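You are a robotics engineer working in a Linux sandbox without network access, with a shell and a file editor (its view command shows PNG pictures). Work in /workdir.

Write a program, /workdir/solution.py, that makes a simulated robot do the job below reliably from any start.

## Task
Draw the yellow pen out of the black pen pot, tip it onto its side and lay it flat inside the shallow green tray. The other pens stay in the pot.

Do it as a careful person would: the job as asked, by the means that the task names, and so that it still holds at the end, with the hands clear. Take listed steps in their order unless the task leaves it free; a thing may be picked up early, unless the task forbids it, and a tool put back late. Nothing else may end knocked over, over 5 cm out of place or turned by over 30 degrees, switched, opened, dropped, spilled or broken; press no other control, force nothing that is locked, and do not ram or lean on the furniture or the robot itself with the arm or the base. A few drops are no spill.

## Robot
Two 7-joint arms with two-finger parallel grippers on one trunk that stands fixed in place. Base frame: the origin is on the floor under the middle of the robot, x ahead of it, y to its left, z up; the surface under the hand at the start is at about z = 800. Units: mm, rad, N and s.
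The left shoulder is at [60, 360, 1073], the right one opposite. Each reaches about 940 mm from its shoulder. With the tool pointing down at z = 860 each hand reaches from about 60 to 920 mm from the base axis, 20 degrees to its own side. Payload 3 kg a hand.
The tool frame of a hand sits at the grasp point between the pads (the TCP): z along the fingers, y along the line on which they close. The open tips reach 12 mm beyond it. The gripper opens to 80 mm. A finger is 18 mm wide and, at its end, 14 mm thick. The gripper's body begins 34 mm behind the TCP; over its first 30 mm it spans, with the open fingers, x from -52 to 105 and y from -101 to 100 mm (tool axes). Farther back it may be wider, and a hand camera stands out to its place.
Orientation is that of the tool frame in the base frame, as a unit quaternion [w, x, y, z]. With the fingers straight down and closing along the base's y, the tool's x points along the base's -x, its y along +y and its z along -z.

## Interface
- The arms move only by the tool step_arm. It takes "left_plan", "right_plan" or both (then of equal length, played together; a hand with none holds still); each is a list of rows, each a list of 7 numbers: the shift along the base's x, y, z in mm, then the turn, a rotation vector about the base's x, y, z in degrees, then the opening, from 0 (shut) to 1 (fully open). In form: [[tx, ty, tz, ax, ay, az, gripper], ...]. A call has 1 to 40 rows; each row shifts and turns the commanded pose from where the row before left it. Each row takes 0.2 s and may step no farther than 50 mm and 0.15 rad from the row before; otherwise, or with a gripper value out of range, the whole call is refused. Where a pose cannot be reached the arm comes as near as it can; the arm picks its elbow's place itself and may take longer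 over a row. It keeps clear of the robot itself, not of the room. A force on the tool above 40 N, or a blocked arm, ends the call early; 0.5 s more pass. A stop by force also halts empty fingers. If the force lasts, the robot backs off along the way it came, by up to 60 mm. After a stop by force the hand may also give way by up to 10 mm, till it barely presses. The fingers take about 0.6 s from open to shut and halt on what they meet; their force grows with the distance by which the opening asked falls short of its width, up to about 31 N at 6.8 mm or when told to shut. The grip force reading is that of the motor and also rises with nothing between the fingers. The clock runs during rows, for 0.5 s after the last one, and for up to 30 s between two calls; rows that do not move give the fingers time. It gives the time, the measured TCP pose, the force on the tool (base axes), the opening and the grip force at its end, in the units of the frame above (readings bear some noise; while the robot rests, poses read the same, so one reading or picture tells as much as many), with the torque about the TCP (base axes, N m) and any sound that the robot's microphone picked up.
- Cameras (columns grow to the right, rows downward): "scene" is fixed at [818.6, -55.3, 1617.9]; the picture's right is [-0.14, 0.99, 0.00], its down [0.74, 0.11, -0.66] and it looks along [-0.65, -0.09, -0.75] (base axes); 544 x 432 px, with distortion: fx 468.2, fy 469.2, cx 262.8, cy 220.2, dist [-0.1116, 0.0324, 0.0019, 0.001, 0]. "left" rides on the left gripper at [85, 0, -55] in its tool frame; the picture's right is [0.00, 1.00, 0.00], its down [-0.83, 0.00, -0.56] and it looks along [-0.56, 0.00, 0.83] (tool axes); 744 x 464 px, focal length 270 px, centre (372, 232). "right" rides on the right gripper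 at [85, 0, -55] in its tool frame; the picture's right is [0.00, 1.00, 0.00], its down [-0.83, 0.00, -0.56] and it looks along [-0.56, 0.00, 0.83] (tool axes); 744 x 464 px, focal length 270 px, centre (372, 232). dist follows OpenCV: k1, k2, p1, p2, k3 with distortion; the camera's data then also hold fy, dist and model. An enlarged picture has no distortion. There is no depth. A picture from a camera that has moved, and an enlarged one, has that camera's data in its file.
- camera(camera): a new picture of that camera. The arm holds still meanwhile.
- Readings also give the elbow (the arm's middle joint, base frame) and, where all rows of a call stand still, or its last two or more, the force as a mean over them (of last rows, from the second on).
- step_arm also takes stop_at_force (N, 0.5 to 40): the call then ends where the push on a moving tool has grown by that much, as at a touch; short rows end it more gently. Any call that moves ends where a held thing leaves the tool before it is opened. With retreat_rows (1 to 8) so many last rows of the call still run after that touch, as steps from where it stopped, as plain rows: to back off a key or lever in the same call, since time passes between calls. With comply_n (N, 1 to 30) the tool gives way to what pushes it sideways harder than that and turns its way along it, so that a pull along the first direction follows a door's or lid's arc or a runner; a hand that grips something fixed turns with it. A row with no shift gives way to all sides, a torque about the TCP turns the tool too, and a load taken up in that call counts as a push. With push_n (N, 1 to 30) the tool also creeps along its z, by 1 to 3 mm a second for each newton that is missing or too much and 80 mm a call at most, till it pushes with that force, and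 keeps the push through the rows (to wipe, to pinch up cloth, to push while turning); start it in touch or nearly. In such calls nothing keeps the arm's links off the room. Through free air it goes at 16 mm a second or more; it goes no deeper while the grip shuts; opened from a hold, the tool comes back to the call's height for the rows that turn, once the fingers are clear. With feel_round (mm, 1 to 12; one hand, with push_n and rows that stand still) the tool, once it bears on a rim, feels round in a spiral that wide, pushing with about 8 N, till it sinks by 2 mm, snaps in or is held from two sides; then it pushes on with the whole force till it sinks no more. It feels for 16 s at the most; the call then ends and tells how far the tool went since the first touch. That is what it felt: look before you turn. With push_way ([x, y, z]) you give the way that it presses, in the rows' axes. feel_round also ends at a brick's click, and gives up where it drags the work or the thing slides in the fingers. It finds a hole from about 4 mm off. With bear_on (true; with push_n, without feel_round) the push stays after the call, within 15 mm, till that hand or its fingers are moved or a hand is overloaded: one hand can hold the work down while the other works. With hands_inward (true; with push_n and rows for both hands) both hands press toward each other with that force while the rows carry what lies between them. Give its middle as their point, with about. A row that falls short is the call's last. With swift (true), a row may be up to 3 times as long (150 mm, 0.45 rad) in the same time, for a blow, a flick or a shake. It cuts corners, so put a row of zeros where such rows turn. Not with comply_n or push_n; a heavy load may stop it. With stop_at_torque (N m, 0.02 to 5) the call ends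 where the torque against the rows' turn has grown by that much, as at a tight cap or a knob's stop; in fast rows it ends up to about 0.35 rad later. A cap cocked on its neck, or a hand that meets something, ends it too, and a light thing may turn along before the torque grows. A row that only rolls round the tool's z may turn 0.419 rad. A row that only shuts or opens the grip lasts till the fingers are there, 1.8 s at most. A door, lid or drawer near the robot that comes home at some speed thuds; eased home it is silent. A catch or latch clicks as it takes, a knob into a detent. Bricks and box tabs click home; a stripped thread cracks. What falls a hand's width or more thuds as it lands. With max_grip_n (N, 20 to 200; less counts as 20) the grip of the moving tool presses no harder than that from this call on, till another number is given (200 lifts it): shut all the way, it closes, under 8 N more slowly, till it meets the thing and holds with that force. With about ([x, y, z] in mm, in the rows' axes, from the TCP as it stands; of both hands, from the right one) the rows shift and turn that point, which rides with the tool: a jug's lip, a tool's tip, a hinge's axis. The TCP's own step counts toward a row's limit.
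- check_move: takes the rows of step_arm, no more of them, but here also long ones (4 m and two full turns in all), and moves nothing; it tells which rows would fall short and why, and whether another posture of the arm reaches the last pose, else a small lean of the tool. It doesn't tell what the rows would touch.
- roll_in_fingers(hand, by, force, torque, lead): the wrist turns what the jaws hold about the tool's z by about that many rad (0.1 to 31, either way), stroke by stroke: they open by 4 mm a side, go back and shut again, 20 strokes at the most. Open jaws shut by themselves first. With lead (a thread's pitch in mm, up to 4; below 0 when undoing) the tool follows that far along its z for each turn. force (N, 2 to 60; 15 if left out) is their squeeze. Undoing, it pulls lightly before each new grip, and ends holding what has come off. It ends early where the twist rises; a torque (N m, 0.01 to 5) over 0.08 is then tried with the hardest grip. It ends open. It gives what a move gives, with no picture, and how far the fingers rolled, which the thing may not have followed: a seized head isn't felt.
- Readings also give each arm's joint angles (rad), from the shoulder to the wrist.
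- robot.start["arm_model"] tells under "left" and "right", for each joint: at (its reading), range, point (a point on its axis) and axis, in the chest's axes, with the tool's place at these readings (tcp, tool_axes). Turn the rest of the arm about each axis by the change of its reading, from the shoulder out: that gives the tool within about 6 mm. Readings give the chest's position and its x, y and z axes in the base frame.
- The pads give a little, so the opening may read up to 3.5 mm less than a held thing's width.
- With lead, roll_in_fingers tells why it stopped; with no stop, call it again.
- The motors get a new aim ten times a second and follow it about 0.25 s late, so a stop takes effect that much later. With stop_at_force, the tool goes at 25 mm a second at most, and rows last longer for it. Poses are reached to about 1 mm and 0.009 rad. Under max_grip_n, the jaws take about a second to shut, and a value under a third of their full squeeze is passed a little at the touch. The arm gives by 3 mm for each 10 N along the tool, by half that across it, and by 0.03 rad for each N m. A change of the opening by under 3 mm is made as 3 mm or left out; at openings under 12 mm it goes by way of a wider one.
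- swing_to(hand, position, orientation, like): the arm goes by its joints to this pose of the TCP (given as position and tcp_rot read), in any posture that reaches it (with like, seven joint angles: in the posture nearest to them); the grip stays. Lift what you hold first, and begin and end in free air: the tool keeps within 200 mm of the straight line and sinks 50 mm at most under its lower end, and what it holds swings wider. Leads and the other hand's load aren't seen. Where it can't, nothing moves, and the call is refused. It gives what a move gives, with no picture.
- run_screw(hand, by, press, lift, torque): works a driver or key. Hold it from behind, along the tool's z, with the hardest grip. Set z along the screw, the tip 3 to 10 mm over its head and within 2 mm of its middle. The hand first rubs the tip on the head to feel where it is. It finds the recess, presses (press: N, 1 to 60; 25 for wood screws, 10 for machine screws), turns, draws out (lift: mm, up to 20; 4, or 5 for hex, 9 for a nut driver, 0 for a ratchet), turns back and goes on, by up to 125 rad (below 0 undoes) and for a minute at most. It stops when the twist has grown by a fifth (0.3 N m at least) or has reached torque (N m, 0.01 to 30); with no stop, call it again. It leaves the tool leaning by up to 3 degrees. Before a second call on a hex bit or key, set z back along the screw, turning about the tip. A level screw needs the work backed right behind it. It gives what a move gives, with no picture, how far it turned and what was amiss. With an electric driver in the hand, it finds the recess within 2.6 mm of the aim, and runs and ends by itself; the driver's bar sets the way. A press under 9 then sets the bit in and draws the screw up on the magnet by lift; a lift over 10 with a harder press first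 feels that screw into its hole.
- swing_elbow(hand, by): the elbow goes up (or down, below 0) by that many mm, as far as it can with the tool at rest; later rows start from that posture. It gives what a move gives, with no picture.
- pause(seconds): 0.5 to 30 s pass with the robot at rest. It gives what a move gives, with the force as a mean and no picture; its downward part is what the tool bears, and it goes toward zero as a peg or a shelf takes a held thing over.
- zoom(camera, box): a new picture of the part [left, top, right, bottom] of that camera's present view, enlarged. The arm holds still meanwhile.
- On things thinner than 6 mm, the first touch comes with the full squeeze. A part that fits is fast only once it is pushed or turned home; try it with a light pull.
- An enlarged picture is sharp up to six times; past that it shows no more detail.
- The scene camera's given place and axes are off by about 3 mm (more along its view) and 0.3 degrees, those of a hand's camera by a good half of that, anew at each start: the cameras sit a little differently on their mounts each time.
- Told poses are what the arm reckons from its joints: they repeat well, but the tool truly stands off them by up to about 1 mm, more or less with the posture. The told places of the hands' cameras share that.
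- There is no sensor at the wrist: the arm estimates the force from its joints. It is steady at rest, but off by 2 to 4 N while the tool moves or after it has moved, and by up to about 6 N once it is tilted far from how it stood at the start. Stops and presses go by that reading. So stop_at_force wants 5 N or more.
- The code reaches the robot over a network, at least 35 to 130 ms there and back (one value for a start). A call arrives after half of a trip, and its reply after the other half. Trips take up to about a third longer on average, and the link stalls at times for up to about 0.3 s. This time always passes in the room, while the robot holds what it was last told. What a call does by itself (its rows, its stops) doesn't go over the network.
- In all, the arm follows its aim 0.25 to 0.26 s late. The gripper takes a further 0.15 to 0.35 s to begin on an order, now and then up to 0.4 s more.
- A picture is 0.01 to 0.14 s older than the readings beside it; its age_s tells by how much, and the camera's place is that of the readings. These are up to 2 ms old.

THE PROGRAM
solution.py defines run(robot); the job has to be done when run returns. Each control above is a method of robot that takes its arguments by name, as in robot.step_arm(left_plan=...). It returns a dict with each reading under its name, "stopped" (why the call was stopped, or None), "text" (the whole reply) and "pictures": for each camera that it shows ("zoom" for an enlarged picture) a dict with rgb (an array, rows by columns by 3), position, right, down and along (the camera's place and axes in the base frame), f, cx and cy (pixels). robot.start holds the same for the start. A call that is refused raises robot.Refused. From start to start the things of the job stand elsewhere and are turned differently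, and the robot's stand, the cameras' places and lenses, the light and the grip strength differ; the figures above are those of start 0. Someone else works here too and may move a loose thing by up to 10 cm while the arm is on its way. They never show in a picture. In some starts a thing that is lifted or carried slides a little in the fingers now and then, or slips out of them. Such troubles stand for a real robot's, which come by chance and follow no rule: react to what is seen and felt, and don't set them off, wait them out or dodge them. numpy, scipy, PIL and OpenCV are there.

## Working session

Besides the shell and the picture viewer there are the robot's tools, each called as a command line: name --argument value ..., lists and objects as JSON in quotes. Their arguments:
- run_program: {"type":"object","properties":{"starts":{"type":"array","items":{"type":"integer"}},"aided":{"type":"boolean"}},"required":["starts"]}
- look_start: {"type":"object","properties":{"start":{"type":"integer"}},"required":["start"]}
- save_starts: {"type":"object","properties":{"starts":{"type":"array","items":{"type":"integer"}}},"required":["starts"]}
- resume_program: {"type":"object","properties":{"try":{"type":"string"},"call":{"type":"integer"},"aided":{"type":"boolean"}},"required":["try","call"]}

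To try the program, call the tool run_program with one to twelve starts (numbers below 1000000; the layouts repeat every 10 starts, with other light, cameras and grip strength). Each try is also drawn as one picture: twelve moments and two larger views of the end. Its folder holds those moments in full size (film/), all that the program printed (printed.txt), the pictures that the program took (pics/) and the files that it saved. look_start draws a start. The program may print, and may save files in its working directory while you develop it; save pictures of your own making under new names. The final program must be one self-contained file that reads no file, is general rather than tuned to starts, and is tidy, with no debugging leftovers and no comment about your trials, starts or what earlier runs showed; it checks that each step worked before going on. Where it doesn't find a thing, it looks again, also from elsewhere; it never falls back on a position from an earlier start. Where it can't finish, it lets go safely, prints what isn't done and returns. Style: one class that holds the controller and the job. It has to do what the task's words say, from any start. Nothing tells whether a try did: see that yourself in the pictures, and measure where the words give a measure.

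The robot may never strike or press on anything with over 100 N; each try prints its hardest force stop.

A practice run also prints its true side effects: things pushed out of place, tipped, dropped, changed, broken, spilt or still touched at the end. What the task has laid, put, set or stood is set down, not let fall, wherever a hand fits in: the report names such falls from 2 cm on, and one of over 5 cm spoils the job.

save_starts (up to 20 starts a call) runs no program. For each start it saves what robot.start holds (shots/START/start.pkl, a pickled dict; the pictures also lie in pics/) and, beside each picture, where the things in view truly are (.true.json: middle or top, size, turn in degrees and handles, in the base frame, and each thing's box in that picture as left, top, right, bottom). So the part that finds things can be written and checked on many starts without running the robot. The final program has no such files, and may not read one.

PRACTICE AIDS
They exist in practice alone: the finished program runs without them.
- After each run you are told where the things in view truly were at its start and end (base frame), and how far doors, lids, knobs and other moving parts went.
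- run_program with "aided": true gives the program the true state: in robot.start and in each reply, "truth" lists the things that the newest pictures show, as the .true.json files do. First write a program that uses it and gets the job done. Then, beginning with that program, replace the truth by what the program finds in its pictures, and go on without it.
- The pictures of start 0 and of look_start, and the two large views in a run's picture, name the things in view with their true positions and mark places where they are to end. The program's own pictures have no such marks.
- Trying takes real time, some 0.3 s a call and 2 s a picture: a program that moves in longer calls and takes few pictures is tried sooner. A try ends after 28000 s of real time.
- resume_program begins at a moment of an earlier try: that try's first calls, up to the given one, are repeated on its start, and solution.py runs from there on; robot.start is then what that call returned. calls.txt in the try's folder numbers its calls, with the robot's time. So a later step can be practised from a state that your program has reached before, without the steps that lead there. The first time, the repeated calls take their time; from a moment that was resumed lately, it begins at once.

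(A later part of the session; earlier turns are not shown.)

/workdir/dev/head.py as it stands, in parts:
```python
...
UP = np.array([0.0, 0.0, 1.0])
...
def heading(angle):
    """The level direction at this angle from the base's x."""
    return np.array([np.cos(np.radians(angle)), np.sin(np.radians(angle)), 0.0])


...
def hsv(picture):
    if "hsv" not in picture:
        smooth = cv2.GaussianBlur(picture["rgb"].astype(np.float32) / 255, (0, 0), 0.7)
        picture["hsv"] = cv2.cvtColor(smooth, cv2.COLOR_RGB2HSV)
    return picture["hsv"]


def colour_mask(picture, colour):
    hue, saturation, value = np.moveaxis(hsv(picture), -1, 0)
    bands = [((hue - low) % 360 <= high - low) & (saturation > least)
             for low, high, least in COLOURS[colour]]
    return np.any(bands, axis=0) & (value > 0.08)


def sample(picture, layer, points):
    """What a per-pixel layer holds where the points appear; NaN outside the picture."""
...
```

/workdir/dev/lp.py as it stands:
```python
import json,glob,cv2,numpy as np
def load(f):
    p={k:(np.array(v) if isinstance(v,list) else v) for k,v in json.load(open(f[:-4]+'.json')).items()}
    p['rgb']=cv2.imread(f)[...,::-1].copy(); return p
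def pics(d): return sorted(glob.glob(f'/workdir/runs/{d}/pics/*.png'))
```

run_program --starts '[0,1,2,3,4,5,6,7]' --aided true

```text
start 0: the program ran to its end; ended at 109 s after 85 calls; force stops 0; side effects: none; picture: runs/010_start0/film.png
truly, at the start (base frame, mm): gel pen middle [425.0, 120.0, 871.0], turned 0.0 degrees; key tray middle [339.0, -332.0, 812.0], turned -107.0 degrees; gel pen middle [400.0, 95.0, 871.0], turned -90.0 degrees; gel pen middle [375.0, 120.0, 871.0], turned 180.0 degrees; gel pen middle [400.0, 146.0, 871.0], turned 90.0 degrees; pen pot middle [400.0, 120.0, 843.0], turned 90.0 degrees; ring middle [590.0, 75.0, 808.0], turned 90.0 degrees; jewellery dish middle [590.0, 100.0, 809.0], turned 90.0 degrees; medal middle [590.0, 125.0, 806.0], turned 90.0 degrees; resin mould middle [570.0, -320.0, 807.0], turned 90.0 degrees; transfer coaster middle [600.0, -70.0, 815.0], turned 90.0 degrees; art board middle [600.0, -440.0, 812.0], turned 90.0 degrees; transfer coaster middle [600.0, -70.0, 809.0], turned 90.0 degrees; art board middle [600.0, -440.0, 807.0], turned 90.0 degrees; transfer coaster middle [600.0, -70.0, 803.0], turned 90.0 degrees; art board middle [600.0, -440.0, 802.0], turned 90.0 degrees
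truly, at the end (base frame, mm): gel pen middle [338.0, -330.0, 809.0], turned 165.0 degrees; key tray middle [339.0, -332.0, 812.0], turned -107.0 degrees; gel pen middle [400.0, 95.0, 871.0], turned -90.0 degrees; gel pen middle [375.0, 120.0, 871.0], turned 180.0 degrees; gel pen middle [400.0, 146.0, 871.0], turned 90.0 degrees; pen pot middle [400.0, 120.0, 843.0], turned 90.0 degrees; ring middle [590.0, 75.0, 808.0], turned 90.0 degrees; jewellery dish middle [590.0, 100.0, 809.0], turned 90.0 degrees; medal middle [590.0, 125.0, 806.0], turned 90.0 degrees; water jug middle [626.0, 240.0, 865.0], turned -180.0 degrees; transfer coaster middle [600.0, -70.0, 815.0], turned 90.0 degrees; transfer coaster middle [600.0, -70.0, 809.0], turned 90.0 degrees; transfer coaster middle [600.0, -70.0, 803.0], turned 90.0 degrees; foam dauber middle [700.0, 20.0, 842.0], turned 90.0 degrees; sponge middle [570.0, 380.0, 815.0]; resin mould middle [570.0, -190.0, 807.0], turned 90.0 degrees
truly, parts that move: glue gun switch turns from 0 (shut) to 50 (open) degrees: 0 at the start, 0 to 0 on the way, 0 at the end
FAULT carry 0.95
Setback: the pen has left the fingers.
The yellow pen lies flat in the green tray.

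start 1: the program ran to its end; ended at 144 s after 112 calls; force stops 0; side effects: none; picture: runs/010_start1/film.png
truly, at the start (base frame, mm): gel pen middle [425.0, 120.0, 871.0], turned 0.0 degrees; key tray middle [346.0, -58.0, 812.0], turned 176.0 degrees; paint dish middle [710.0, -130.0, 807.0], turned 90.0 degrees; heat press switch middle [750.0, -95.0, 825.0], turned to -0.0 degrees (shut 0.0, open 50.0); wooden plaque middle [690.0, -260.0, 809.0], turned 90.0 degrees; transfer coaster middle [600.0, -70.0, 815.0], turned 90.0 degrees; resin mould middle [570.0, -190.0, 807.0], turned 90.0 degrees; transfer coaster middle [600.0, -70.0, 809.0], turned 90.0 degrees; transfer coaster middle [600.0, -70.0, 803.0], turned 90.0 degrees; resin mould middle [570.0, -255.0, 807.0], turned 90.0 degrees; uv curing lamp timer dial middle [900.0, -300.0, 959.0], turned to 0.0 degrees (shut 0.0, open 150.0); uv curing lamp start button middle [834.0, -360.0, 912.0], slid to -0.0 (shut 0.0, open 2.0); foam dauber middle [700.0, 20.0, 842.0], turned 90.0 degrees; resin mould middle [570.0, -320.0, 807.0], turned 90.0 degrees; water jug middle [626.0, 240.0, 865.0], turned -180.0 degrees; gel pen middle [400.0, 145.0, 871.0], turned 90.0 degrees
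truly, at the end (base frame, mm): gel pen middle [350.0, -56.0, 809.0], turned 86.0 degrees; key tray middle [346.0, -58.0, 812.0], turned 176.0 degrees; gel pen middle [400.0, 95.0, 871.0], turned -90.0 degrees; gel pen middle [375.0, 120.0, 871.0], turned 180.0 degrees; gel pen middle [400.0, 145.0, 871.0], turned 90.0 degrees; pen pot middle [400.0, 120.0, 843.0], turned 90.0 degrees; ring middle [590.0, 75.0, 808.0], turned 90.0 degrees; jewellery dish middle [590.0, 100.0, 809.0], turned 90.0 degrees; medal middle [590.0, 125.0, 806.0], turned 90.0 degrees; water jug middle [626.0, 240.0, 865.0], turned -180.0 degrees; transfer coaster middle [600.0, -70.0, 815.0], turned 90.0 degrees; transfer coaster middle [600.0, -70.0, 809.0], turned 90.0 degrees; transfer coaster middle [600.0, -70.0, 803.0], turned 90.0 degrees; foam dauber middle [700.0, 20.0, 842.0], turned 90.0 degrees; sponge middle [570.0, 380.0, 815.0]; resin mould middle [570.0, -190.0, 807.0], turned 90.0 degrees
truly, parts that move: heat press switch turns from 0 (shut) to 50 (open) degrees: -0 at the start, -0 to -0 on the way, -0 at the end; uv curing lamp timer dial turns from 0 (shut) to 150 (open) degrees: 0 at the start, 0 to 0 on the way, 0 at the end; uv curing lamp start button slides from 0 (shut) to 2 (open) mm: -0 at the start, -0 to -0 on the way, -0 at the end; glue gun switch turns from 0 (shut) to 50 (open) degrees: 0 at the start, 0 to 0 on the way, 0 at the end
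FAULT tip 0.6
Setback: the pen has left the fingers.
Setback: that hand has no way to take the pen.
Setback: that hand has no way to take the pen.
The yellow pen lies flat in the green tray.

start 2: the program ran to its end; ended at 402 s after 334 calls; force stops 0; side effects: none; picture: runs/010_start2/film.png
truly, at the start (base frame, mm): gel pen middle [425.0, 120.0, 871.0], turned 0.0 degrees; key tray middle [402.0, -73.0, 812.0], turned -3.0 degrees; water jug middle [626.0, 240.0, 865.0], turned -180.0 degrees; resin mould middle [570.0, -255.0, 807.0], turned 90.0 degrees; resin mould middle [570.0, -320.0, 807.0], turned 90.0 degrees; wooden plaque middle [690.0, -260.0, 809.0], turned 90.0 degrees; resin mould middle [570.0, -190.0, 807.0], turned 90.0 degrees; sponge middle [570.0, 380.0, 815.0]; uv curing lamp start button middle [834.0, -360.0, 912.0], slid to -0.0 (shut 0.0, open 2.0); medal middle [590.0, 125.0, 806.0], turned 90.0 degrees; settled paint pot middle [720.0, 400.0, 823.0], turned 94.0 degrees; art board middle [600.0, -440.0, 812.0], turned 90.0 degrees; gel pen middle [400.0, 146.0, 871.0], turned 90.0 degrees; art board middle [600.0, -440.0, 807.0], turned 90.0 degrees; paint dish middle [710.0, -130.0, 807.0], turned 90.0 degrees; art board middle [600.0, -440.0, 802.0], turned 90.0 degrees
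truly, at the end (base frame, mm): gel pen middle [454.0, 54.0, 805.0], turned 91.0 degrees; key tray middle [402.0, -73.0, 812.0], turned -3.0 degrees; gel pen middle [400.0, 95.0, 871.0], turned -90.0 degrees; gel pen middle [400.0, 146.0, 871.0], turned 90.0 degrees; gel pen middle [375.0, 120.0, 871.0], turned -180.0 degrees; pen pot middle [400.0, 120.0, 843.0], turned 90.0 degrees; ring middle [590.0, 75.0, 808.0], turned 90.0 degrees; jewellery dish middle [590.0, 100.0, 809.0], turned 90.0 degrees; medal middle [590.0, 125.0, 806.0], turned 90.0 degrees; transfer coaster middle [600.0, -70.0, 815.0], turned 90.0 degrees; transfer coaster middle [600.0, -70.0, 809.0], turned 90.0 degrees; transfer coaster middle [600.0, -70.0, 803.0], turned 90.0 degrees; foam dauber middle [700.0, 20.0, 842.0], turned 90.0 degrees; water jug middle [626.0, 240.0, 865.0], turned -180.0 degrees; resin mould middle [570.0, -190.0, 807.0], turned 90.0 degrees; heat press switch middle [750.0, -95.0, 825.0], turned to -0.0 degrees (shut 0.0, open 50.0)
truly, parts that move: uv curing lamp start button slides from 0 (shut) to 2 (open) mm: -0 at the start, -0 to -0 on the way, -0 at the end; glue gun switch turns from 0 (shut) to 50 (open) degrees: 0 at the start, 0 to 0 on the way, 0 at the end; heat press switch turns from 0 (shut) to 50 (open) degrees: -0 at the start, -0 to -0 on the way, -0 at the end
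FAULT carry 0.5
Setback: the pen has left the fingers.
Setback: that hand has no way to take the pen.
Setback: that hand has no way to take the pen.
Setback: that hand has no way to take the pen.
Setback: that hand has no way to take the pen.
Setback: the tray is no longer under the pen.
Setback: the tray is no longer under the pen.
Setback: the tray is no longer under the pen.
Setback: the tray is no longer under the pen.
Setback: the tray is no longer under the pen.
Not done: the yellow pen is not seen lying in the tray, as the tray is no longer under the pen.

start 3: the program ran to its end; ended at 210 s after 152 calls; force stops 0; side effects: none; picture: runs/010_start3/film.png
truly, at the start (base frame, mm): gel pen middle [475.0, 120.0, 871.0], turned 0.0 degrees; key tray middle [404.0, -412.0, 812.0], turned 174.0 degrees; gel pen middle [450.0, 95.0, 871.0], turned -90.0 degrees; gel pen middle [425.0, 120.0, 871.0], turned 180.0 degrees; gel pen middle [450.0, 146.0, 871.0], turned 90.0 degrees; pen pot middle [450.0, 120.0, 843.0], turned 90.0 degrees; ring middle [640.0, 75.0, 808.0], turned 90.0 degrees; jewellery dish middle [640.0, 100.0, 809.0], turned 90.0 degrees; medal middle [640.0, 125.0, 806.0], turned 90.0 degrees; water jug middle [676.0, 240.0, 865.0], turned -180.0 degrees; transfer coaster middle [650.0, -70.0, 815.0], turned 90.0 degrees; transfer coaster middle [650.0, -70.0, 809.0], turned 90.0 degrees; resin mould middle [620.0, -320.0, 807.0], turned 90.0 degrees; transfer coaster middle [650.0, -70.0, 803.0], turned 90.0 degrees; resin mould middle [620.0, -255.0, 807.0], turned 90.0 degrees; art board middle [650.0, -440.0, 812.0], turned 90.0 degrees
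truly, at the end (base frame, mm): gel pen middle [453.0, -288.0, 805.0], turned 87.0 degrees; key tray middle [404.0, -412.0, 812.0], turned 174.0 degrees; resin mould middle [620.0, -320.0, 807.0], turned 90.0 degrees; resin mould middle [620.0, -255.0, 807.0], turned 90.0 degrees; resin mould middle [620.0, -190.0, 807.0], turned 90.0 degrees; art board middle [650.0, -440.0, 812.0], turned 90.0 degrees; art board middle [650.0, -440.0, 807.0], turned 90.0 degrees; art board middle [650.0, -440.0, 802.0], turned 90.0 degrees; wooden plaque middle [740.0, -260.0, 809.0], turned 90.0 degrees; transfer coaster middle [650.0, -70.0, 815.0], turned 90.0 degrees; transfer coaster middle [650.0, -70.0, 809.0], turned 90.0 degrees; transfer coaster middle [650.0, -70.0, 803.0], turned 90.0 degrees; art board middle [750.0, -440.0, 802.0], turned 90.0 degrees; paint dish middle [760.0, -130.0, 807.0], turned 90.0 degrees; coat button middle [479.0, -588.0, 806.0], turned 11.0 degrees; wooden bead middle [422.0, -588.0, 813.0], turned 90.0 degrees
truly, parts that move: heat press switch turns from 0 (shut) to 50 (open) degrees: -0 at the start, -0 to -0 on the way, -0 at the end
FAULT carry 0.15
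Setback: the pen has left the fingers.
Setback: the tray is no longer under the pen.
Setback: the tray is no longer under the pen.
Setback: the tray is no longer under the pen.
Setback: the tray is no longer under the pen.
Setback: the tray is no longer under the pen.
Setback: the tray is no longer under the pen.
Setback: the tray is no longer under the pen.
Setback: the tray is no longer under the pen.
Setback: the tray is no longer under the pen.
Not done: the yellow pen is not seen lying in the tray, as the tray is no longer under the pen.

start 4: the program ran to its end; ended at 274 s after 242 calls; force stops 0; side effects: none; picture: runs/010_start4/film.png
truly, at the start (base frame, mm): gel pen middle [475.0, 120.0, 871.0], turned 0.0 degrees; key tray middle [381.0, -215.0, 812.0], turned 8.0 degrees; water jug middle [676.0, 240.0, 865.0], turned -180.0 degrees; gel pen middle [450.0, 146.0, 871.0], turned 90.0 degrees; gel pen middle [450.0, 95.0, 871.0], turned -90.0 degrees; medal middle [640.0, 125.0, 806.0], turned 90.0 degrees; resin mould middle [620.0, -255.0, 807.0], turned 90.0 degrees; jewellery dish middle [640.0, 100.0, 809.0], turned 90.0 degrees; ring middle [640.0, 75.0, 808.0], turned 90.0 degrees; resin mould middle [620.0, -320.0, 807.0], turned 90.0 degrees; gel pen middle [425.0, 120.0, 871.0], turned 180.0 degrees; resin mould middle [620.0, -190.0, 807.0], turned 90.0 degrees; foam dauber middle [750.0, 20.0, 842.0], turned 90.0 degrees; pen pot middle [450.0, 120.0, 843.0], turned 90.0 degrees; wooden plaque middle [740.0, -260.0, 809.0], turned 90.0 degrees; art board middle [650.0, -440.0, 812.0], turned 90.0 degrees
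truly, at the end (base frame, mm): gel pen middle [551.0, 166.0, 805.0], turned -139.0 degrees; key tray middle [381.0, -215.0, 812.0], turned 8.0 degrees; gel pen middle [450.0, 145.0, 871.0], turned 91.0 degrees; gel pen middle [450.0, 95.0, 871.0], turned -90.0 degrees; gel pen middle [425.0, 120.0, 871.0], turned -180.0 degrees; water jug middle [676.0, 240.0, 865.0], turned -180.0 degrees; pen pot middle [450.0, 120.0, 843.0], turned 90.0 degrees; medal middle [643.0, 127.0, 806.0], turned 91.0 degrees; jewellery dish middle [643.0, 102.0, 809.0], turned 91.0 degrees; ring middle [643.0, 77.0, 808.0], turned 91.0 degrees; foam dauber middle [750.0, 20.0, 842.0], turned 90.0 degrees; transfer coaster middle [650.0, -70.0, 815.0], turned 90.0 degrees; transfer coaster middle [650.0, -70.0, 809.0], turned 90.0 degrees; transfer coaster middle [650.0, -70.0, 803.0], turned 90.0 degrees; sponge middle [620.0, 380.0, 815.0]; heat press switch middle [800.0, -95.0, 825.0], turned to -0.0 degrees (shut 0.0, open 50.0)
truly, parts that move: ultrasonic cleaner power button slides from 0 (shut) to 2 (open) mm: -0 at the start, -0 to -0 on the way, -0 at the end; heat press switch turns from 0 (shut) to 50 (open) degrees: -0 at the start, -0 to -0 on the way, -0 at the end
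FAULT carry 0.15
Setback: the pen has left the fingers.
Setback: the right hand fell short: stopped in row 11 (right hand): the force on the tool changed by as much as was asked; the commanded pose now lies on the row's line, as far along as the tool got.
Setback: the right hand fell short: stopped in row 10 (right hand): the force on the tool changed by as much as was asked; the commanded pose now lies on the row's line, as far along as the tool got.
Setback: the right hand fell short: stopped in row 10 (right hand): the force on the tool changed by as much as was asked; the commanded pose now lies on the row's line, as far along as the tool got.
Setback: the right hand fell short: stopped in row 10 (right hand): the force on the tool changed by as much as was asked; the commanded pose now lies on the row's line, as far along as the tool got.
Setback: the right hand fell short: stopped in row 10 (right hand): the force on the tool changed by as much as was asked; the commanded pose now lies on the row's line, as far along as the tool got.
Setback: the right hand fell short: stopped in row 10 (right hand): the force on the tool changed by as much as was asked; the commanded pose now lies on the row's line, as far along as the tool got.
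Setback: the right hand fell short: stopped in row 10 (right hand): the force on the tool changed by as much as was asked; the commanded pose now lies on the row's line, as far along as the tool got.
Setback: the right hand fell short: stopped in row 11 (right hand): the force on the tool changed by as much as was asked; the commanded pose now lies on the row's line, as far along as the tool got.
Setback: the right hand fell short: stopped in row 10 (right hand): the force on the tool changed by as much as was asked; the commanded pose now lies on the row's line, as far along as the tool got.
Not done: the yellow pen is not seen lying in the tray, as the right hand fell short: stopped in row 10 (right hand): the force on the tool changed by as much as was asked; the commanded pose now lies on the row's line, as far along as the tool got.

start 5: the program ran to its end; ended at 221 s after 201 calls; force stops 0; side effects: none; picture: runs/010_start5/film.png
truly, at the start (base frame, mm): gel pen middle [375.0, 120.0, 871.0], turned 0.0 degrees; key tray middle [341.0, -294.0, 812.0], turned 146.0 degrees; gel pen middle [350.0, 95.0, 871.0], turned -90.0 degrees; gel pen middle [325.0, 120.0, 871.0], turned 180.0 degrees; gel pen middle [350.0, 145.0, 871.0], turned 90.0 degrees; pen pot middle [350.0, 120.0, 843.0], turned 90.0 degrees; resin mould middle [520.0, -320.0, 807.0], turned 90.0 degrees; art board middle [550.0, -440.0, 812.0], turned 90.0 degrees; art board middle [550.0, -440.0, 807.0], turned 90.0 degrees; ring middle [540.0, 75.0, 808.0], turned 90.0 degrees; resin mould middle [520.0, -255.0, 807.0], turned 90.0 degrees; art board middle [550.0, -440.0, 802.0], turned 90.0 degrees; jewellery dish middle [540.0, 100.0, 809.0], turned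 90.0 degrees; medal middle [540.0, 125.0, 806.0], turned 90.0 degrees; uv curing lamp start button middle [784.0, -360.0, 912.0], slid to -0.0 (shut 0.0, open 2.0); transfer coaster middle [550.0, -70.0, 815.0], turned 90.0 degrees
truly, at the end (base frame, mm): gel pen middle [468.0, 139.0, 805.0], turned -155.0 degrees; key tray middle [341.0, -294.0, 812.0], turned 146.0 degrees; gel pen middle [350.0, 95.0, 871.0], turned -90.0 degrees; gel pen middle [350.0, 146.0, 871.0], turned 90.0 degrees; gel pen middle [325.0, 120.0, 871.0], turned -180.0 degrees; ring middle [542.0, 80.0, 808.0], turned 90.0 degrees; medal middle [542.0, 130.0, 806.0], turned 90.0 degrees; jewellery dish middle [542.0, 105.0, 809.0], turned 90.0 degrees; pen pot middle [350.0, 120.0, 843.0], turned 90.0 degrees; water jug middle [576.0, 240.0, 865.0], turned -180.0 degrees; foam dauber middle [650.0, 20.0, 842.0], turned 90.0 degrees; transfer coaster middle [550.0, -70.0, 815.0], turned 90.0 degrees; transfer coaster middle [550.0, -70.0, 809.0], turned 90.0 degrees; transfer coaster middle [550.0, -70.0, 803.0], turned 90.0 degrees; sponge middle [520.0, 380.0, 815.0]; ultrasonic cleaner power button middle [771.0, 187.0, 824.0], slid to -0.0 (shut 0.0, open 2.0)
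truly, parts that move: uv curing lamp start button slides from 0 (shut) to 2 (open) mm: -0 at the start, -0 to -0 on the way, -0 at the end; glue gun switch turns from 0 (shut) to 50 (open) degrees: 0 at the start, 0 to 0 on the way, 0 at the end; heat press switch turns from 0 (shut) to 50 (open) degrees: -0 at the start, -0 to -0 on the way, -0 at the end; ultrasonic cleaner power button slides from 0 (shut) to 2 (open) mm: -0 at the start, -0 to -0 on the way, -0 at the end
FAULT carry 0.15
Setback: the pen has left the fingers.
Setback: the right hand fell short: stopped in row 11 (right hand): the force on the tool changed by as much as was asked; the commanded pose now lies on the row's line, as far along as the tool got.
Setback: the right hand fell short: stopped in row 11 (right hand): the force on the tool changed by as much as was asked; the commanded pose now lies on the row's line, as far along as the tool got.
Setback: the right hand fell short: stopped in row 11 (right hand): the force on the tool changed by as much as was asked; the commanded pose now lies on the row's line, as far along as the tool got.
Setback: the right hand fell short: stopped in row 11 (right hand): the force on the tool changed by as much as was asked; the commanded pose now lies on the row's line, as far along as the tool got.
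Setback: the right hand fell short: stopped in row 11 (right hand): the force on the tool changed by as much as was asked; the commanded pose now lies on the row's line, as far along as the tool got.
Setback: the right hand fell short: stopped in row 11 (right hand): the force on the tool changed by as much as was asked; the commanded pose now lies on the row's line, as far along as the tool got.
Setback: the right hand fell short: stopped in row 11 (right hand): the force on the tool changed by as much as was asked; the commanded pose now lies on the row's line, as far along as the tool got.
Setback: the right hand fell short: stopped in row 11 (right hand): the force on the tool changed by as much as was asked; the commanded pose now lies on the row's line, as far along as the tool got.
Setback: the right hand fell short: stopped in row 11 (right hand): the force on the tool changed by as much as was asked; the commanded pose now lies on the row's line, as far along as the tool got.
Not done: the yellow pen is not seen lying in the tray, as the right hand fell short: stopped in row 11 (right hand): the force on the tool changed by as much as was asked; the commanded pose now lies on the row's line, as far along as the tool got.

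start 6: the program ran to its end; ended at 122 s after 86 calls; force stops 0; side effects: none; picture: runs/010_start6/film.png
truly, at the start (base frame, mm): gel pen middle [425.0, 70.0, 871.0], turned 0.0 degrees; key tray middle [429.0, -174.0, 812.0], turned 81.0 degrees; water jug middle [626.0, 190.0, 865.0], turned -180.0 degrees; gel pen middle [400.0, 95.0, 871.0], turned 90.0 degrees; gel pen middle [400.0, 45.0, 871.0], turned -90.0 degrees; gel pen middle [375.0, 70.0, 871.0], turned 180.0 degrees; medal middle [590.0, 75.0, 806.0], turned 90.0 degrees; sponge middle [570.0, 330.0, 815.0]; pen pot middle [400.0, 70.0, 843.0], turned 90.0 degrees; resin mould middle [570.0, -305.0, 807.0], turned 90.0 degrees; jewellery dish middle [590.0, 50.0, 809.0], turned 90.0 degrees; resin mould middle [570.0, -370.0, 807.0], turned 90.0 degrees; resin mould middle [570.0, -240.0, 807.0], turned 90.0 degrees; ring middle [590.0, 25.0, 808.0], turned 90.0 degrees; wooden plaque middle [690.0, -310.0, 809.0], turned 90.0 degrees; settled paint pot middle [720.0, 350.0, 823.0], turned 94.0 degrees
truly, at the end (base frame, mm): gel pen middle [431.0, -174.0, 809.0], turned -11.0 degrees; key tray middle [429.0, -174.0, 812.0], turned 81.0 degrees; gel pen middle [400.0, 45.0, 871.0], turned -90.0 degrees; gel pen middle [375.0, 70.0, 871.0], turned 180.0 degrees; gel pen middle [400.0, 95.0, 871.0], turned 90.0 degrees; pen pot middle [400.0, 70.0, 843.0], turned 90.0 degrees; ring middle [590.0, 25.0, 808.0], turned 90.0 degrees; jewellery dish middle [590.0, 50.0, 809.0], turned 90.0 degrees; medal middle [590.0, 75.0, 806.0], turned 90.0 degrees; water jug middle [626.0, 190.0, 865.0], turned -180.0 degrees; transfer coaster middle [600.0, -120.0, 815.0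], turned 90.0 degrees; transfer coaster middle [600.0, -120.0, 809.0], turned 90.0 degrees; transfer coaster middle [600.0, -120.0, 803.0], turned 90.0 degrees; foam dauber middle [700.0, -30.0, 842.0], turned 90.0 degrees; glue gun switch middle [596.0, 710.0, 930.0], turned to 0.0 degrees (shut 0.0, open 50.0); resin mould middle [570.0, -240.0, 807.0], turned 90.0 degrees
truly, parts that move: glue gun switch turns from 0 (shut) to 50 (open) degrees: 0 at the start, 0 to 0 on the way, 0 at the end; glue gun trigger slides from 0 (shut) to 11 (open) mm: -0 at the start, -0 to -0 on the way, -0 at the end; heat press switch turns from 0 (shut) to 50 (open) degrees: -0 at the start, -0 to -0 on the way, -0 at the end
FAULT draw 0.9
Setback: the pen has left the fingers.
The yellow pen lies flat in the green tray.

start 7: the program ran to its end; ended at 197 s after 193 calls; force stops 9, the hardest at 73 N; side effects: none; picture: runs/010_start7/film.png
truly, at the start (base frame, mm): gel pen middle [425.0, 170.0, 871.0], turned 0.0 degrees; key tray middle [335.0, -149.0, 812.0], turned 74.0 degrees; water jug middle [626.0, 290.0, 865.0], turned -180.0 degrees; gel pen middle [400.0, 196.0, 871.0], turned 90.0 degrees; gel pen middle [400.0, 145.0, 871.0], turned -90.0 degrees; gel pen middle [375.0, 170.0, 871.0], turned 180.0 degrees; resin mould middle [570.0, -270.0, 807.0], turned 90.0 degrees; resin mould middle [570.0, -205.0, 807.0], turned 90.0 degrees; medal middle [590.0, 175.0, 806.0], turned 90.0 degrees; pen pot middle [400.0, 170.0, 843.0], turned 90.0 degrees; jewellery dish middle [590.0, 150.0, 809.0], turned 90.0 degrees; resin mould middle [570.0, -140.0, 807.0], turned 90.0 degrees; ring middle [590.0, 125.0, 808.0], turned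 90.0 degrees; sponge middle [570.0, 430.0, 815.0]; art board middle [600.0, -390.0, 812.0], turned 90.0 degrees; art board middle [600.0, -390.0, 807.0], turned 90.0 degrees
truly, at the end (base frame, mm): gel pen middle [593.0, 288.0, 805.0], turned -144.0 degrees; key tray middle [335.0, -149.0, 812.0], turned 74.0 degrees; water jug middle [630.0, 290.0, 865.0], turned 180.0 degrees; medal middle [590.0, 175.0, 806.0], turned 90.0 degrees; sponge middle [570.0, 430.0, 815.0]; gel pen middle [400.0, 196.0, 871.0], turned 90.0 degrees; jewellery dish middle [590.0, 150.0, 809.0], turned 90.0 degrees; ring middle [590.0, 125.0, 808.0], turned 90.0 degrees; gel pen middle [400.0, 145.0, 871.0], turned -90.0 degrees; gel pen middle [375.0, 170.0, 871.0], turned 180.0 degrees; settled paint pot middle [720.0, 450.0, 823.0], turned 94.0 degrees; pen pot middle [400.0, 170.0, 843.0], turned 90.0 degrees; ultrasonic cleaner power button middle [820.0, 237.0, 824.0], slid to -0.0 (shut 0.0, open 2.0); foam dauber middle [700.0, 70.0, 842.0], turned 90.0 degrees; settled paint pot middle [720.0, 500.0, 823.0], turned 93.0 degrees; ultrasonic cleaner lid middle [915.0, 270.0, 908.0], turned to -0.0 degrees (shut 0.0, open 95.0)
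truly, parts that move: heat press switch turns from 0 (shut) to 50 (open) degrees: -0 at the start, -0 to -0 on the way, -0 at the end; ultrasonic cleaner power button slides from 0 (shut) to 2 (open) mm: -0 at the start, -0 to -0 on the way, -0 at the end; ultrasonic cleaner lid turns from 0 (shut) to 95 (open) degrees: -0 at the start, -0 to -0 on the way, -0 at the end
FAULT tip 0.6
Setback: the pen has left the fingers.
Setback: the left hand fell short: stopped in row 5 (left hand): the force on the tool passed its limit at 58 N (the readings are from after the stop); the commanded pose is now the measured one.
Setback: the left hand fell short: stopped in row 5 (left hand): the force on the tool passed its limit at 58 N (the readings are from after the stop); the commanded pose is now the measured one.
Setback: the left hand fell short: stopped in row 6 (left hand): the force on the tool passed its limit at 54 N (the readings are from after the stop); the commanded pose is now the measured one.
Setback: the left hand fell short: stopped in row 5 (left hand): the force on the tool passed its limit at 47 N (the readings are from after the stop); the commanded pose is now the measured one.
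Setback: the left hand fell short: stopped in row 5 (left hand): the force on the tool passed its limit at 73 N (the readings are from after the stop); the commanded pose is now the measured one.
Setback: the left hand fell short: stopped in row 5 (left hand): the force on the tool passed its limit at 54 N (the readings are from after the stop); the commanded pose is now the measured one.
Setback: the left hand fell short: stopped in row 5 (left hand): the force on the tool passed its limit at 44 N (the readings are from after the stop); the commanded pose is now the measured one.
Setback: the left hand fell short: stopped in row 6 (left hand): the force on the tool passed its limit at 67 N (the readings are from after the stop); the commanded pose is now the measured one.
Setback: the left hand fell short: stopped in row 5 (left hand): the force on the tool passed its limit at 40 N (the readings are from after the stop); the commanded pose is now the measured one.
Not done: the yellow pen is not seen lying in the tray, as the left hand fell short: stopped in row 5 (left hand): the force on the tool passed its limit at 40 N (the readings are from after the stop); the commanded pose is now the measured one.
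```

```bash
cd /workdir; for s in 1 2 3 4 5 7; do echo == $s; awk '/left the fingers/{f=1} f' runs/010_start$s/trace.txt | grep -E '>> (inspect|plan_grip)|TRUE gel|check|PRINT' | awk '!/check/ || c++<3' | cut -c1-150 | head -14; done
```

```text
== 1
PRINT Setback: the pen has left the fingers.
     TRUE gel pen [([430.0, 130.0, 890.0], 75.0, 89)]
  >> inspect ([407.0, 148.3, 861.4], [-0.39, -0.31, 0.87], 2, ['orange', 'red', 'green'], [404.2, 135.3, 800.0])
48 check right hand would fall short: row 6, 7, 8, 9, 10 (row 6: joint 5, 7 at its end (1 is at the shoulder); short by 3.0 mm and 0.07 rad; another p
49 check right hand would fall short: row 6, 7, 8, 9, 10 (row 6: joint 5, 7 at its end (1 is at the shoulder); short by 4.0 mm and 0.087 rad; another 
50 check right hand would fall short: row 8, 9, 10, 11, 12, 13 (row 8: the arm would meet the robot's body; short by 10.0 mm and 0.0 rad; another post
  >> plan_grip None
PRINT Setback: that hand has no way to take the pen.
  >> inspect ([340.5, 143.0, 867.7], [0.74, 0.13, 0.66], 2, ['orange', 'red', 'green'], [368.4, 123.9, 800.0])
  >> plan_grip None
PRINT Setback: that hand has no way to take the pen.
  >> inspect ([429.7, 132.1, 885.0], [-0.97, 0.22, 0.06], 2, ['orange', 'red', 'green'], [368.4, 123.9, 800.0])
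  >> plan_grip (-180, 18, 32.0, -1)
     TRUE gel pen [([339.0, -55.0, 947.0], 88.0, 94)]
== 2
PRINT Setback: the pen has left the fingers.
     TRUE gel pen [([431.0, 37.0, 820.0], -31.0, 103)]
  >> inspect None
  >> inspect ([431.7, 39.5, 815.7], [0.13, 0.96, -0.26], 2, ['orange', 'red', 'green'], [400.3, 122.4, 800.0])
  >> plan_grip None
PRINT Setback: that hand has no way to take the pen.
  >> inspect None
  >> inspect None
  >> inspect ([431.7, 39.7, 814.5], [0.13, 0.96, -0.25], 2, ['orange', 'red', 'green'], [400.3, 122.4, 800.0])
  >> plan_grip None
PRINT Setback: that hand has no way to take the pen.
  >> inspect None
  >> inspect None
  >> inspect ([431.5, 40.2, 814.2], [0.12, 0.96, -0.24], 2, ['orange', 'red', 'green'], [400.3, 122.4, 800.0])
== 3
PRINT Setback: the pen has left the fingers.
     TRUE gel pen [([528.0, 115.0, 805.0], 7.0, 90)]
  >> inspect ([529.9, 119.3, 798.5], [-0.15, 0.99, -0.01], 2, ['orange', 'red', 'green'], [451.8, 121.9, 800.0])
  >> plan_grip (-180, -54, 32.0, 1)
     TRUE gel pen [([407.0, -411.0, 940.0], 100.0, 92)]
     TRUE gel pen [([400.0, -408.0, 841.0], 102.0, 93)]
PRINT Setback: the tray is no longer under the pen.
     TRUE gel pen [([407.0, -409.0, 936.0], 111.0, 94)]
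     TRUE gel pen [([399.0, -408.0, 839.0], 112.0, 94)]
PRINT Setback: the tray is no longer under the pen.
     TRUE gel pen [([407.0, -408.0, 936.0], 111.0, 94)]
     TRUE gel pen [([401.0, -408.0, 839.0], 112.0, 95)]
PRINT Setback: the tray is no longer under the pen.
     TRUE gel pen [([408.0, -408.0, 936.0], 111.0, 94)]
== 4
PRINT Setback: the pen has left the fingers.
     TRUE gel pen [([551.0, 166.0, 805.0], -139.0, 90)]
  >> inspect ([549.3, 169.4, 799.0], [-0.64, 0.77, -0.02], 2, ['orange', 'red', 'green'], [449.0, 123.3, 800.0])
  >> plan_grip (-180, -45, 32.0, 1)
PRINT Setback: the right hand fell short: stopped in row 11 (right hand): the force on the tool changed by as much as was asked; the commanded pose no
  >> inspect ([549.6, 168.8, 798.7], [-0.64, 0.77, -0.01], 2, ['orange', 'red', 'green'], [449.0, 123.3, 800.0])
  >> plan_grip (-180, -45, 32.0, 1)
PRINT Setback: the right hand fell short: stopped in row 10 (right hand): the force on the tool changed by as much as was asked; the commanded pose no
  >> inspect ([549.6, 169.4, 797.8], [-0.64, 0.77, -0.01], 2, ['orange', 'red', 'green'], [449.0, 123.3, 800.0])
  >> plan_grip (-180, -45, 32.0, 1)
PRINT Setback: the right hand fell short: stopped in row 10 (right hand): the force on the tool changed by as much as was asked; the commanded pose no
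  >> inspect ([549.4, 169.0, 798.5], [-0.64, 0.77, -0.01], 2, ['orange', 'red', 'green'], [449.0, 123.3, 800.0])
  >> plan_grip (-180, -45, 32.0, 1)
PRINT Setback: the right hand fell short: stopped in row 10 (right hand): the force on the tool changed by as much as was asked; the commanded pose no
== 5
PRINT Setback: the pen has left the fingers.
     TRUE gel pen [([468.0, 139.0, 805.0], -155.0, 90)]
  >> inspect ([469.8, 138.7, 804.2], [-0.41, 0.91, -0.02], 2, ['orange', 'red', 'green'], [352.1, 121.9, 800.0])
  >> plan_grip (-180, -36, 32.0, 1)
PRINT Setback: the right hand fell short: stopped in row 11 (right hand): the force on the tool changed by as much as was asked; the commanded pose no
  >> inspect ([469.8, 139.3, 803.6], [-0.4, 0.91, -0.02], 2, ['orange', 'red', 'green'], [352.1, 121.9, 800.0])
  >> plan_grip (-180, -36, 32.0, 1)
PRINT Setback: the right hand fell short: stopped in row 11 (right hand): the force on the tool changed by as much as was asked; the commanded pose no
  >> inspect ([469.4, 138.9, 803.7], [-0.4, 0.91, -0.01], 2, ['orange', 'red', 'green'], [352.1, 121.9, 800.0])
  >> plan_grip (-180, -36, 32.0, 1)
PRINT Setback: the right hand fell short: stopped in row 11 (right hand): the force on the tool changed by as much as was asked; the commanded pose no
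  >> inspect ([469.9, 139.6, 802.5], [-0.4, 0.91, -0.02], 2, ['orange', 'red', 'green'], [352.1, 121.9, 800.0])
  >> plan_grip (-180, -36, 32.0, 1)
PRINT Setback: the right hand fell short: stopped in row 11 (right hand): the force on the tool changed by as much as was asked; the commanded pose no
== 7
PRINT Setback: the pen has left the fingers.
     TRUE gel pen [([593.0, 288.0, 805.0], -144.0, 90)]
  >> inspect None
  >> inspect ([590.2, 287.8, 812.3], [-0.58, 0.81, -0.0], 2, ['orange', 'red', 'green'], [398.6, 173.7, 800.0])
  >> plan_grip (-180, 0, 32.0, -1)
PRINT Setback: the left hand fell short: stopped in row 5 (left hand): the force on the tool passed its limit at 58 N (the readings are from after the
  >> inspect ([590.4, 288.2, 812.5], [-0.58, 0.81, 0.01], 2, ['orange', 'red', 'green'], [398.6, 173.7, 800.0])
  >> plan_grip (-180, 0, 32.0, -1)
PRINT Setback: the left hand fell short: stopped in row 5 (left hand): the force on the tool passed its limit at 58 N (the readings are from after the
  >> inspect ([590.6, 287.8, 811.0], [-0.58, 0.81, 0.02], 2, ['orange', 'red', 'green'], [398.6, 173.7, 800.0])
  >> plan_grip (-180, 0, 32.0, -1)
PRINT Setback: the left hand fell short: stopped in row 6 (left hand): the force on the tool passed its limit at 54 N (the readings are from after the
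  >> inspect ([590.5, 287.8, 811.2], [-0.58, 0.82, 0.02], 2, ['orange', 'red', 'green'], [398.6, 173.7, 800.0])
  >> plan_grip (-180, 0, 32.0, -1)
```

View /workdir/runs/010_start7/film.png

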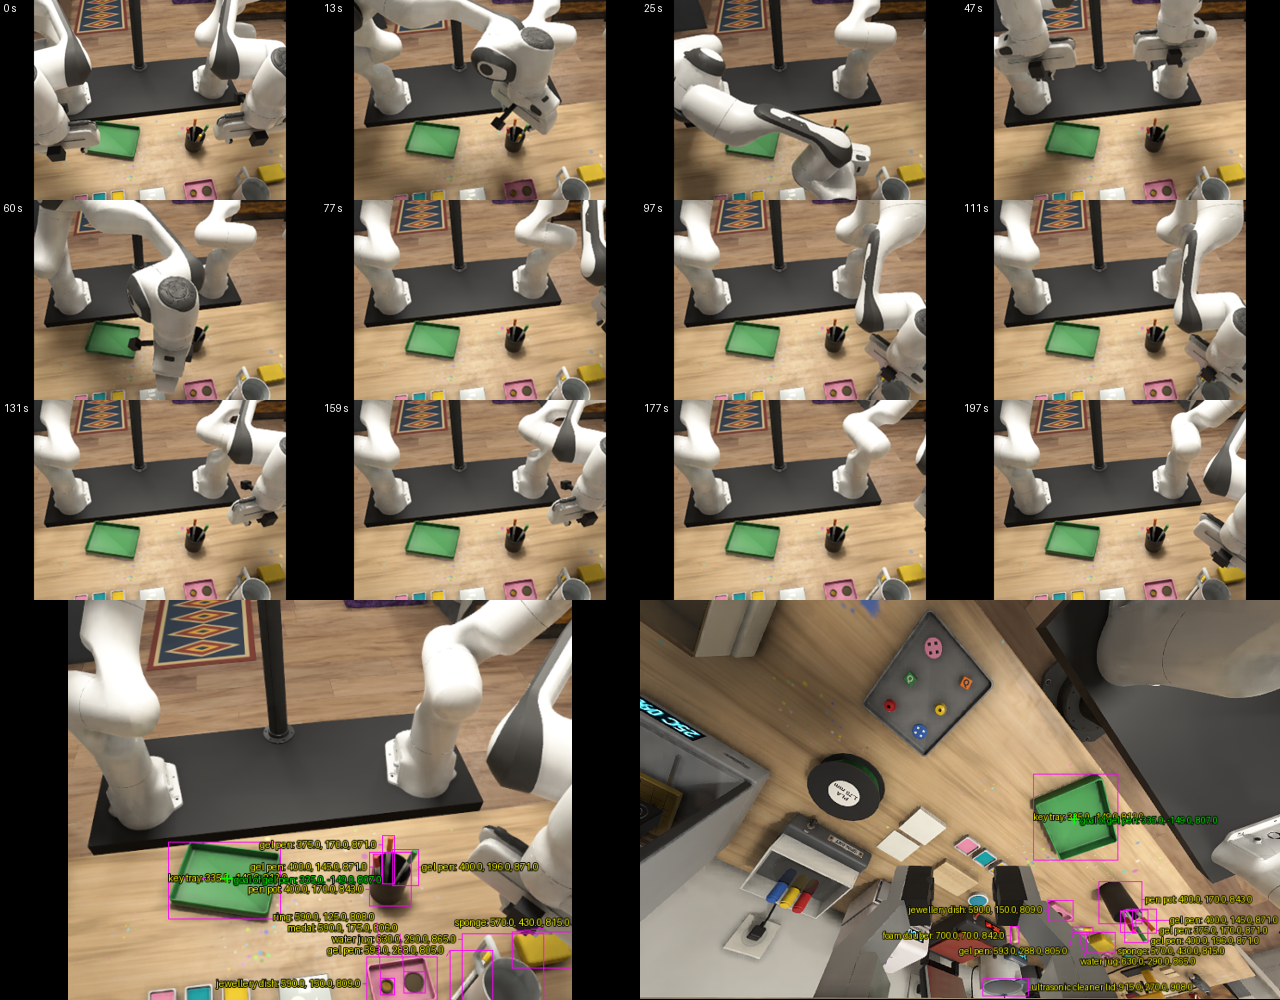

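View /workdir/runs/010_start4/film.png

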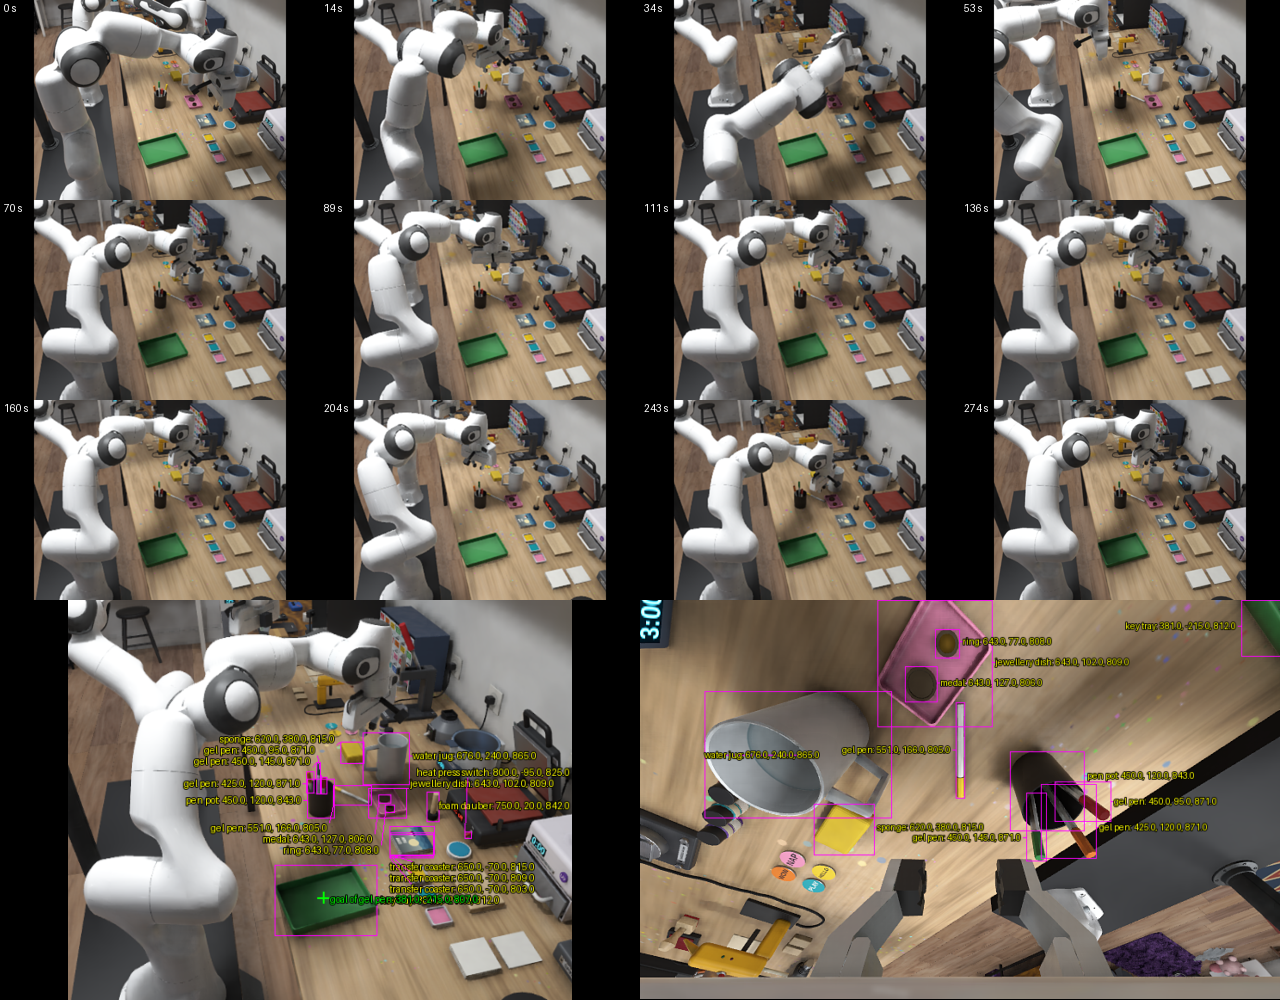

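```bash
cd /workdir/dev && cat > wd.py <<'E'
import sys,glob,numpy as np,cv2
from lp import *
exec(open('head.py').read())
ims=[]
for d,pen in (('010_start4',(551,166,805)),('010_start5',(468,139,805)),('010_start7',(593,288,805)),('010_start3',(528,115,805))):
    fs=[f for f in pics(d) if 'zoom' not in f and 'scene' not in f]
    fs=[f for f in fs if int(f.split('/')[-1][:3])>40 and abs(load(f)['position'][2]-1100)<8][:2]
    row=[]
    for f in fs:
        p=load(f); H=hsv(p); w=colour_mask(p,'wood')
        ring=np.array([np.array(pen)+heading(a)*r-UP*5 for a in range(0,360,5) for r in (30,60,90,120)])
        s=sample(p,H[...,1],ring); ok=sample(p,w,ring)==1
        med=np.median(s[ok]); print(d,f[-13:],np.percentile(s[ok],[5,50,95]).round(2),np.percentile(sample(p,H[...,0],ring)[ok],[5,50,95]).round())
        v=p['rgb'].copy(); v[w]=(255,0,0); v[w&(H[...,1]>0.75*med)]=(0,0,255)
        row+= [cv2.resize(x[...,::-1],(372,232),interpolation=cv2.INTER_AREA) for x in (p['rgb'],v)]
    ims.append(np.hstack(row))
cv2.imwrite('/workdir/pics/m.png',np.vstack(ims))
E
python3 wd.py
```

```text
010_start4 054_right.png [0.34 0.4  0.43] [28. 32. 34.]
010_start4 059_right.png [0.31 0.35 0.41] [30. 33. 34.]
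010_start5 050_right.png [0.33 0.43 0.46] [26. 30. 33.]
010_start5 054_right.png [0.28 0.34 0.42] [27. 31. 32.]
010_start7 052_right.png [0.2  0.45 0.51] [32. 34. 38.]
010_start7 056_right.png [0.2  0.4  0.46] [32. 34. 37.]
010_start3 057_right.png [0.34 0.41 0.47] [27. 31. 34.]
010_start3 061_right.png [0.3  0.36 0.42] [28. 32. 34.]
```

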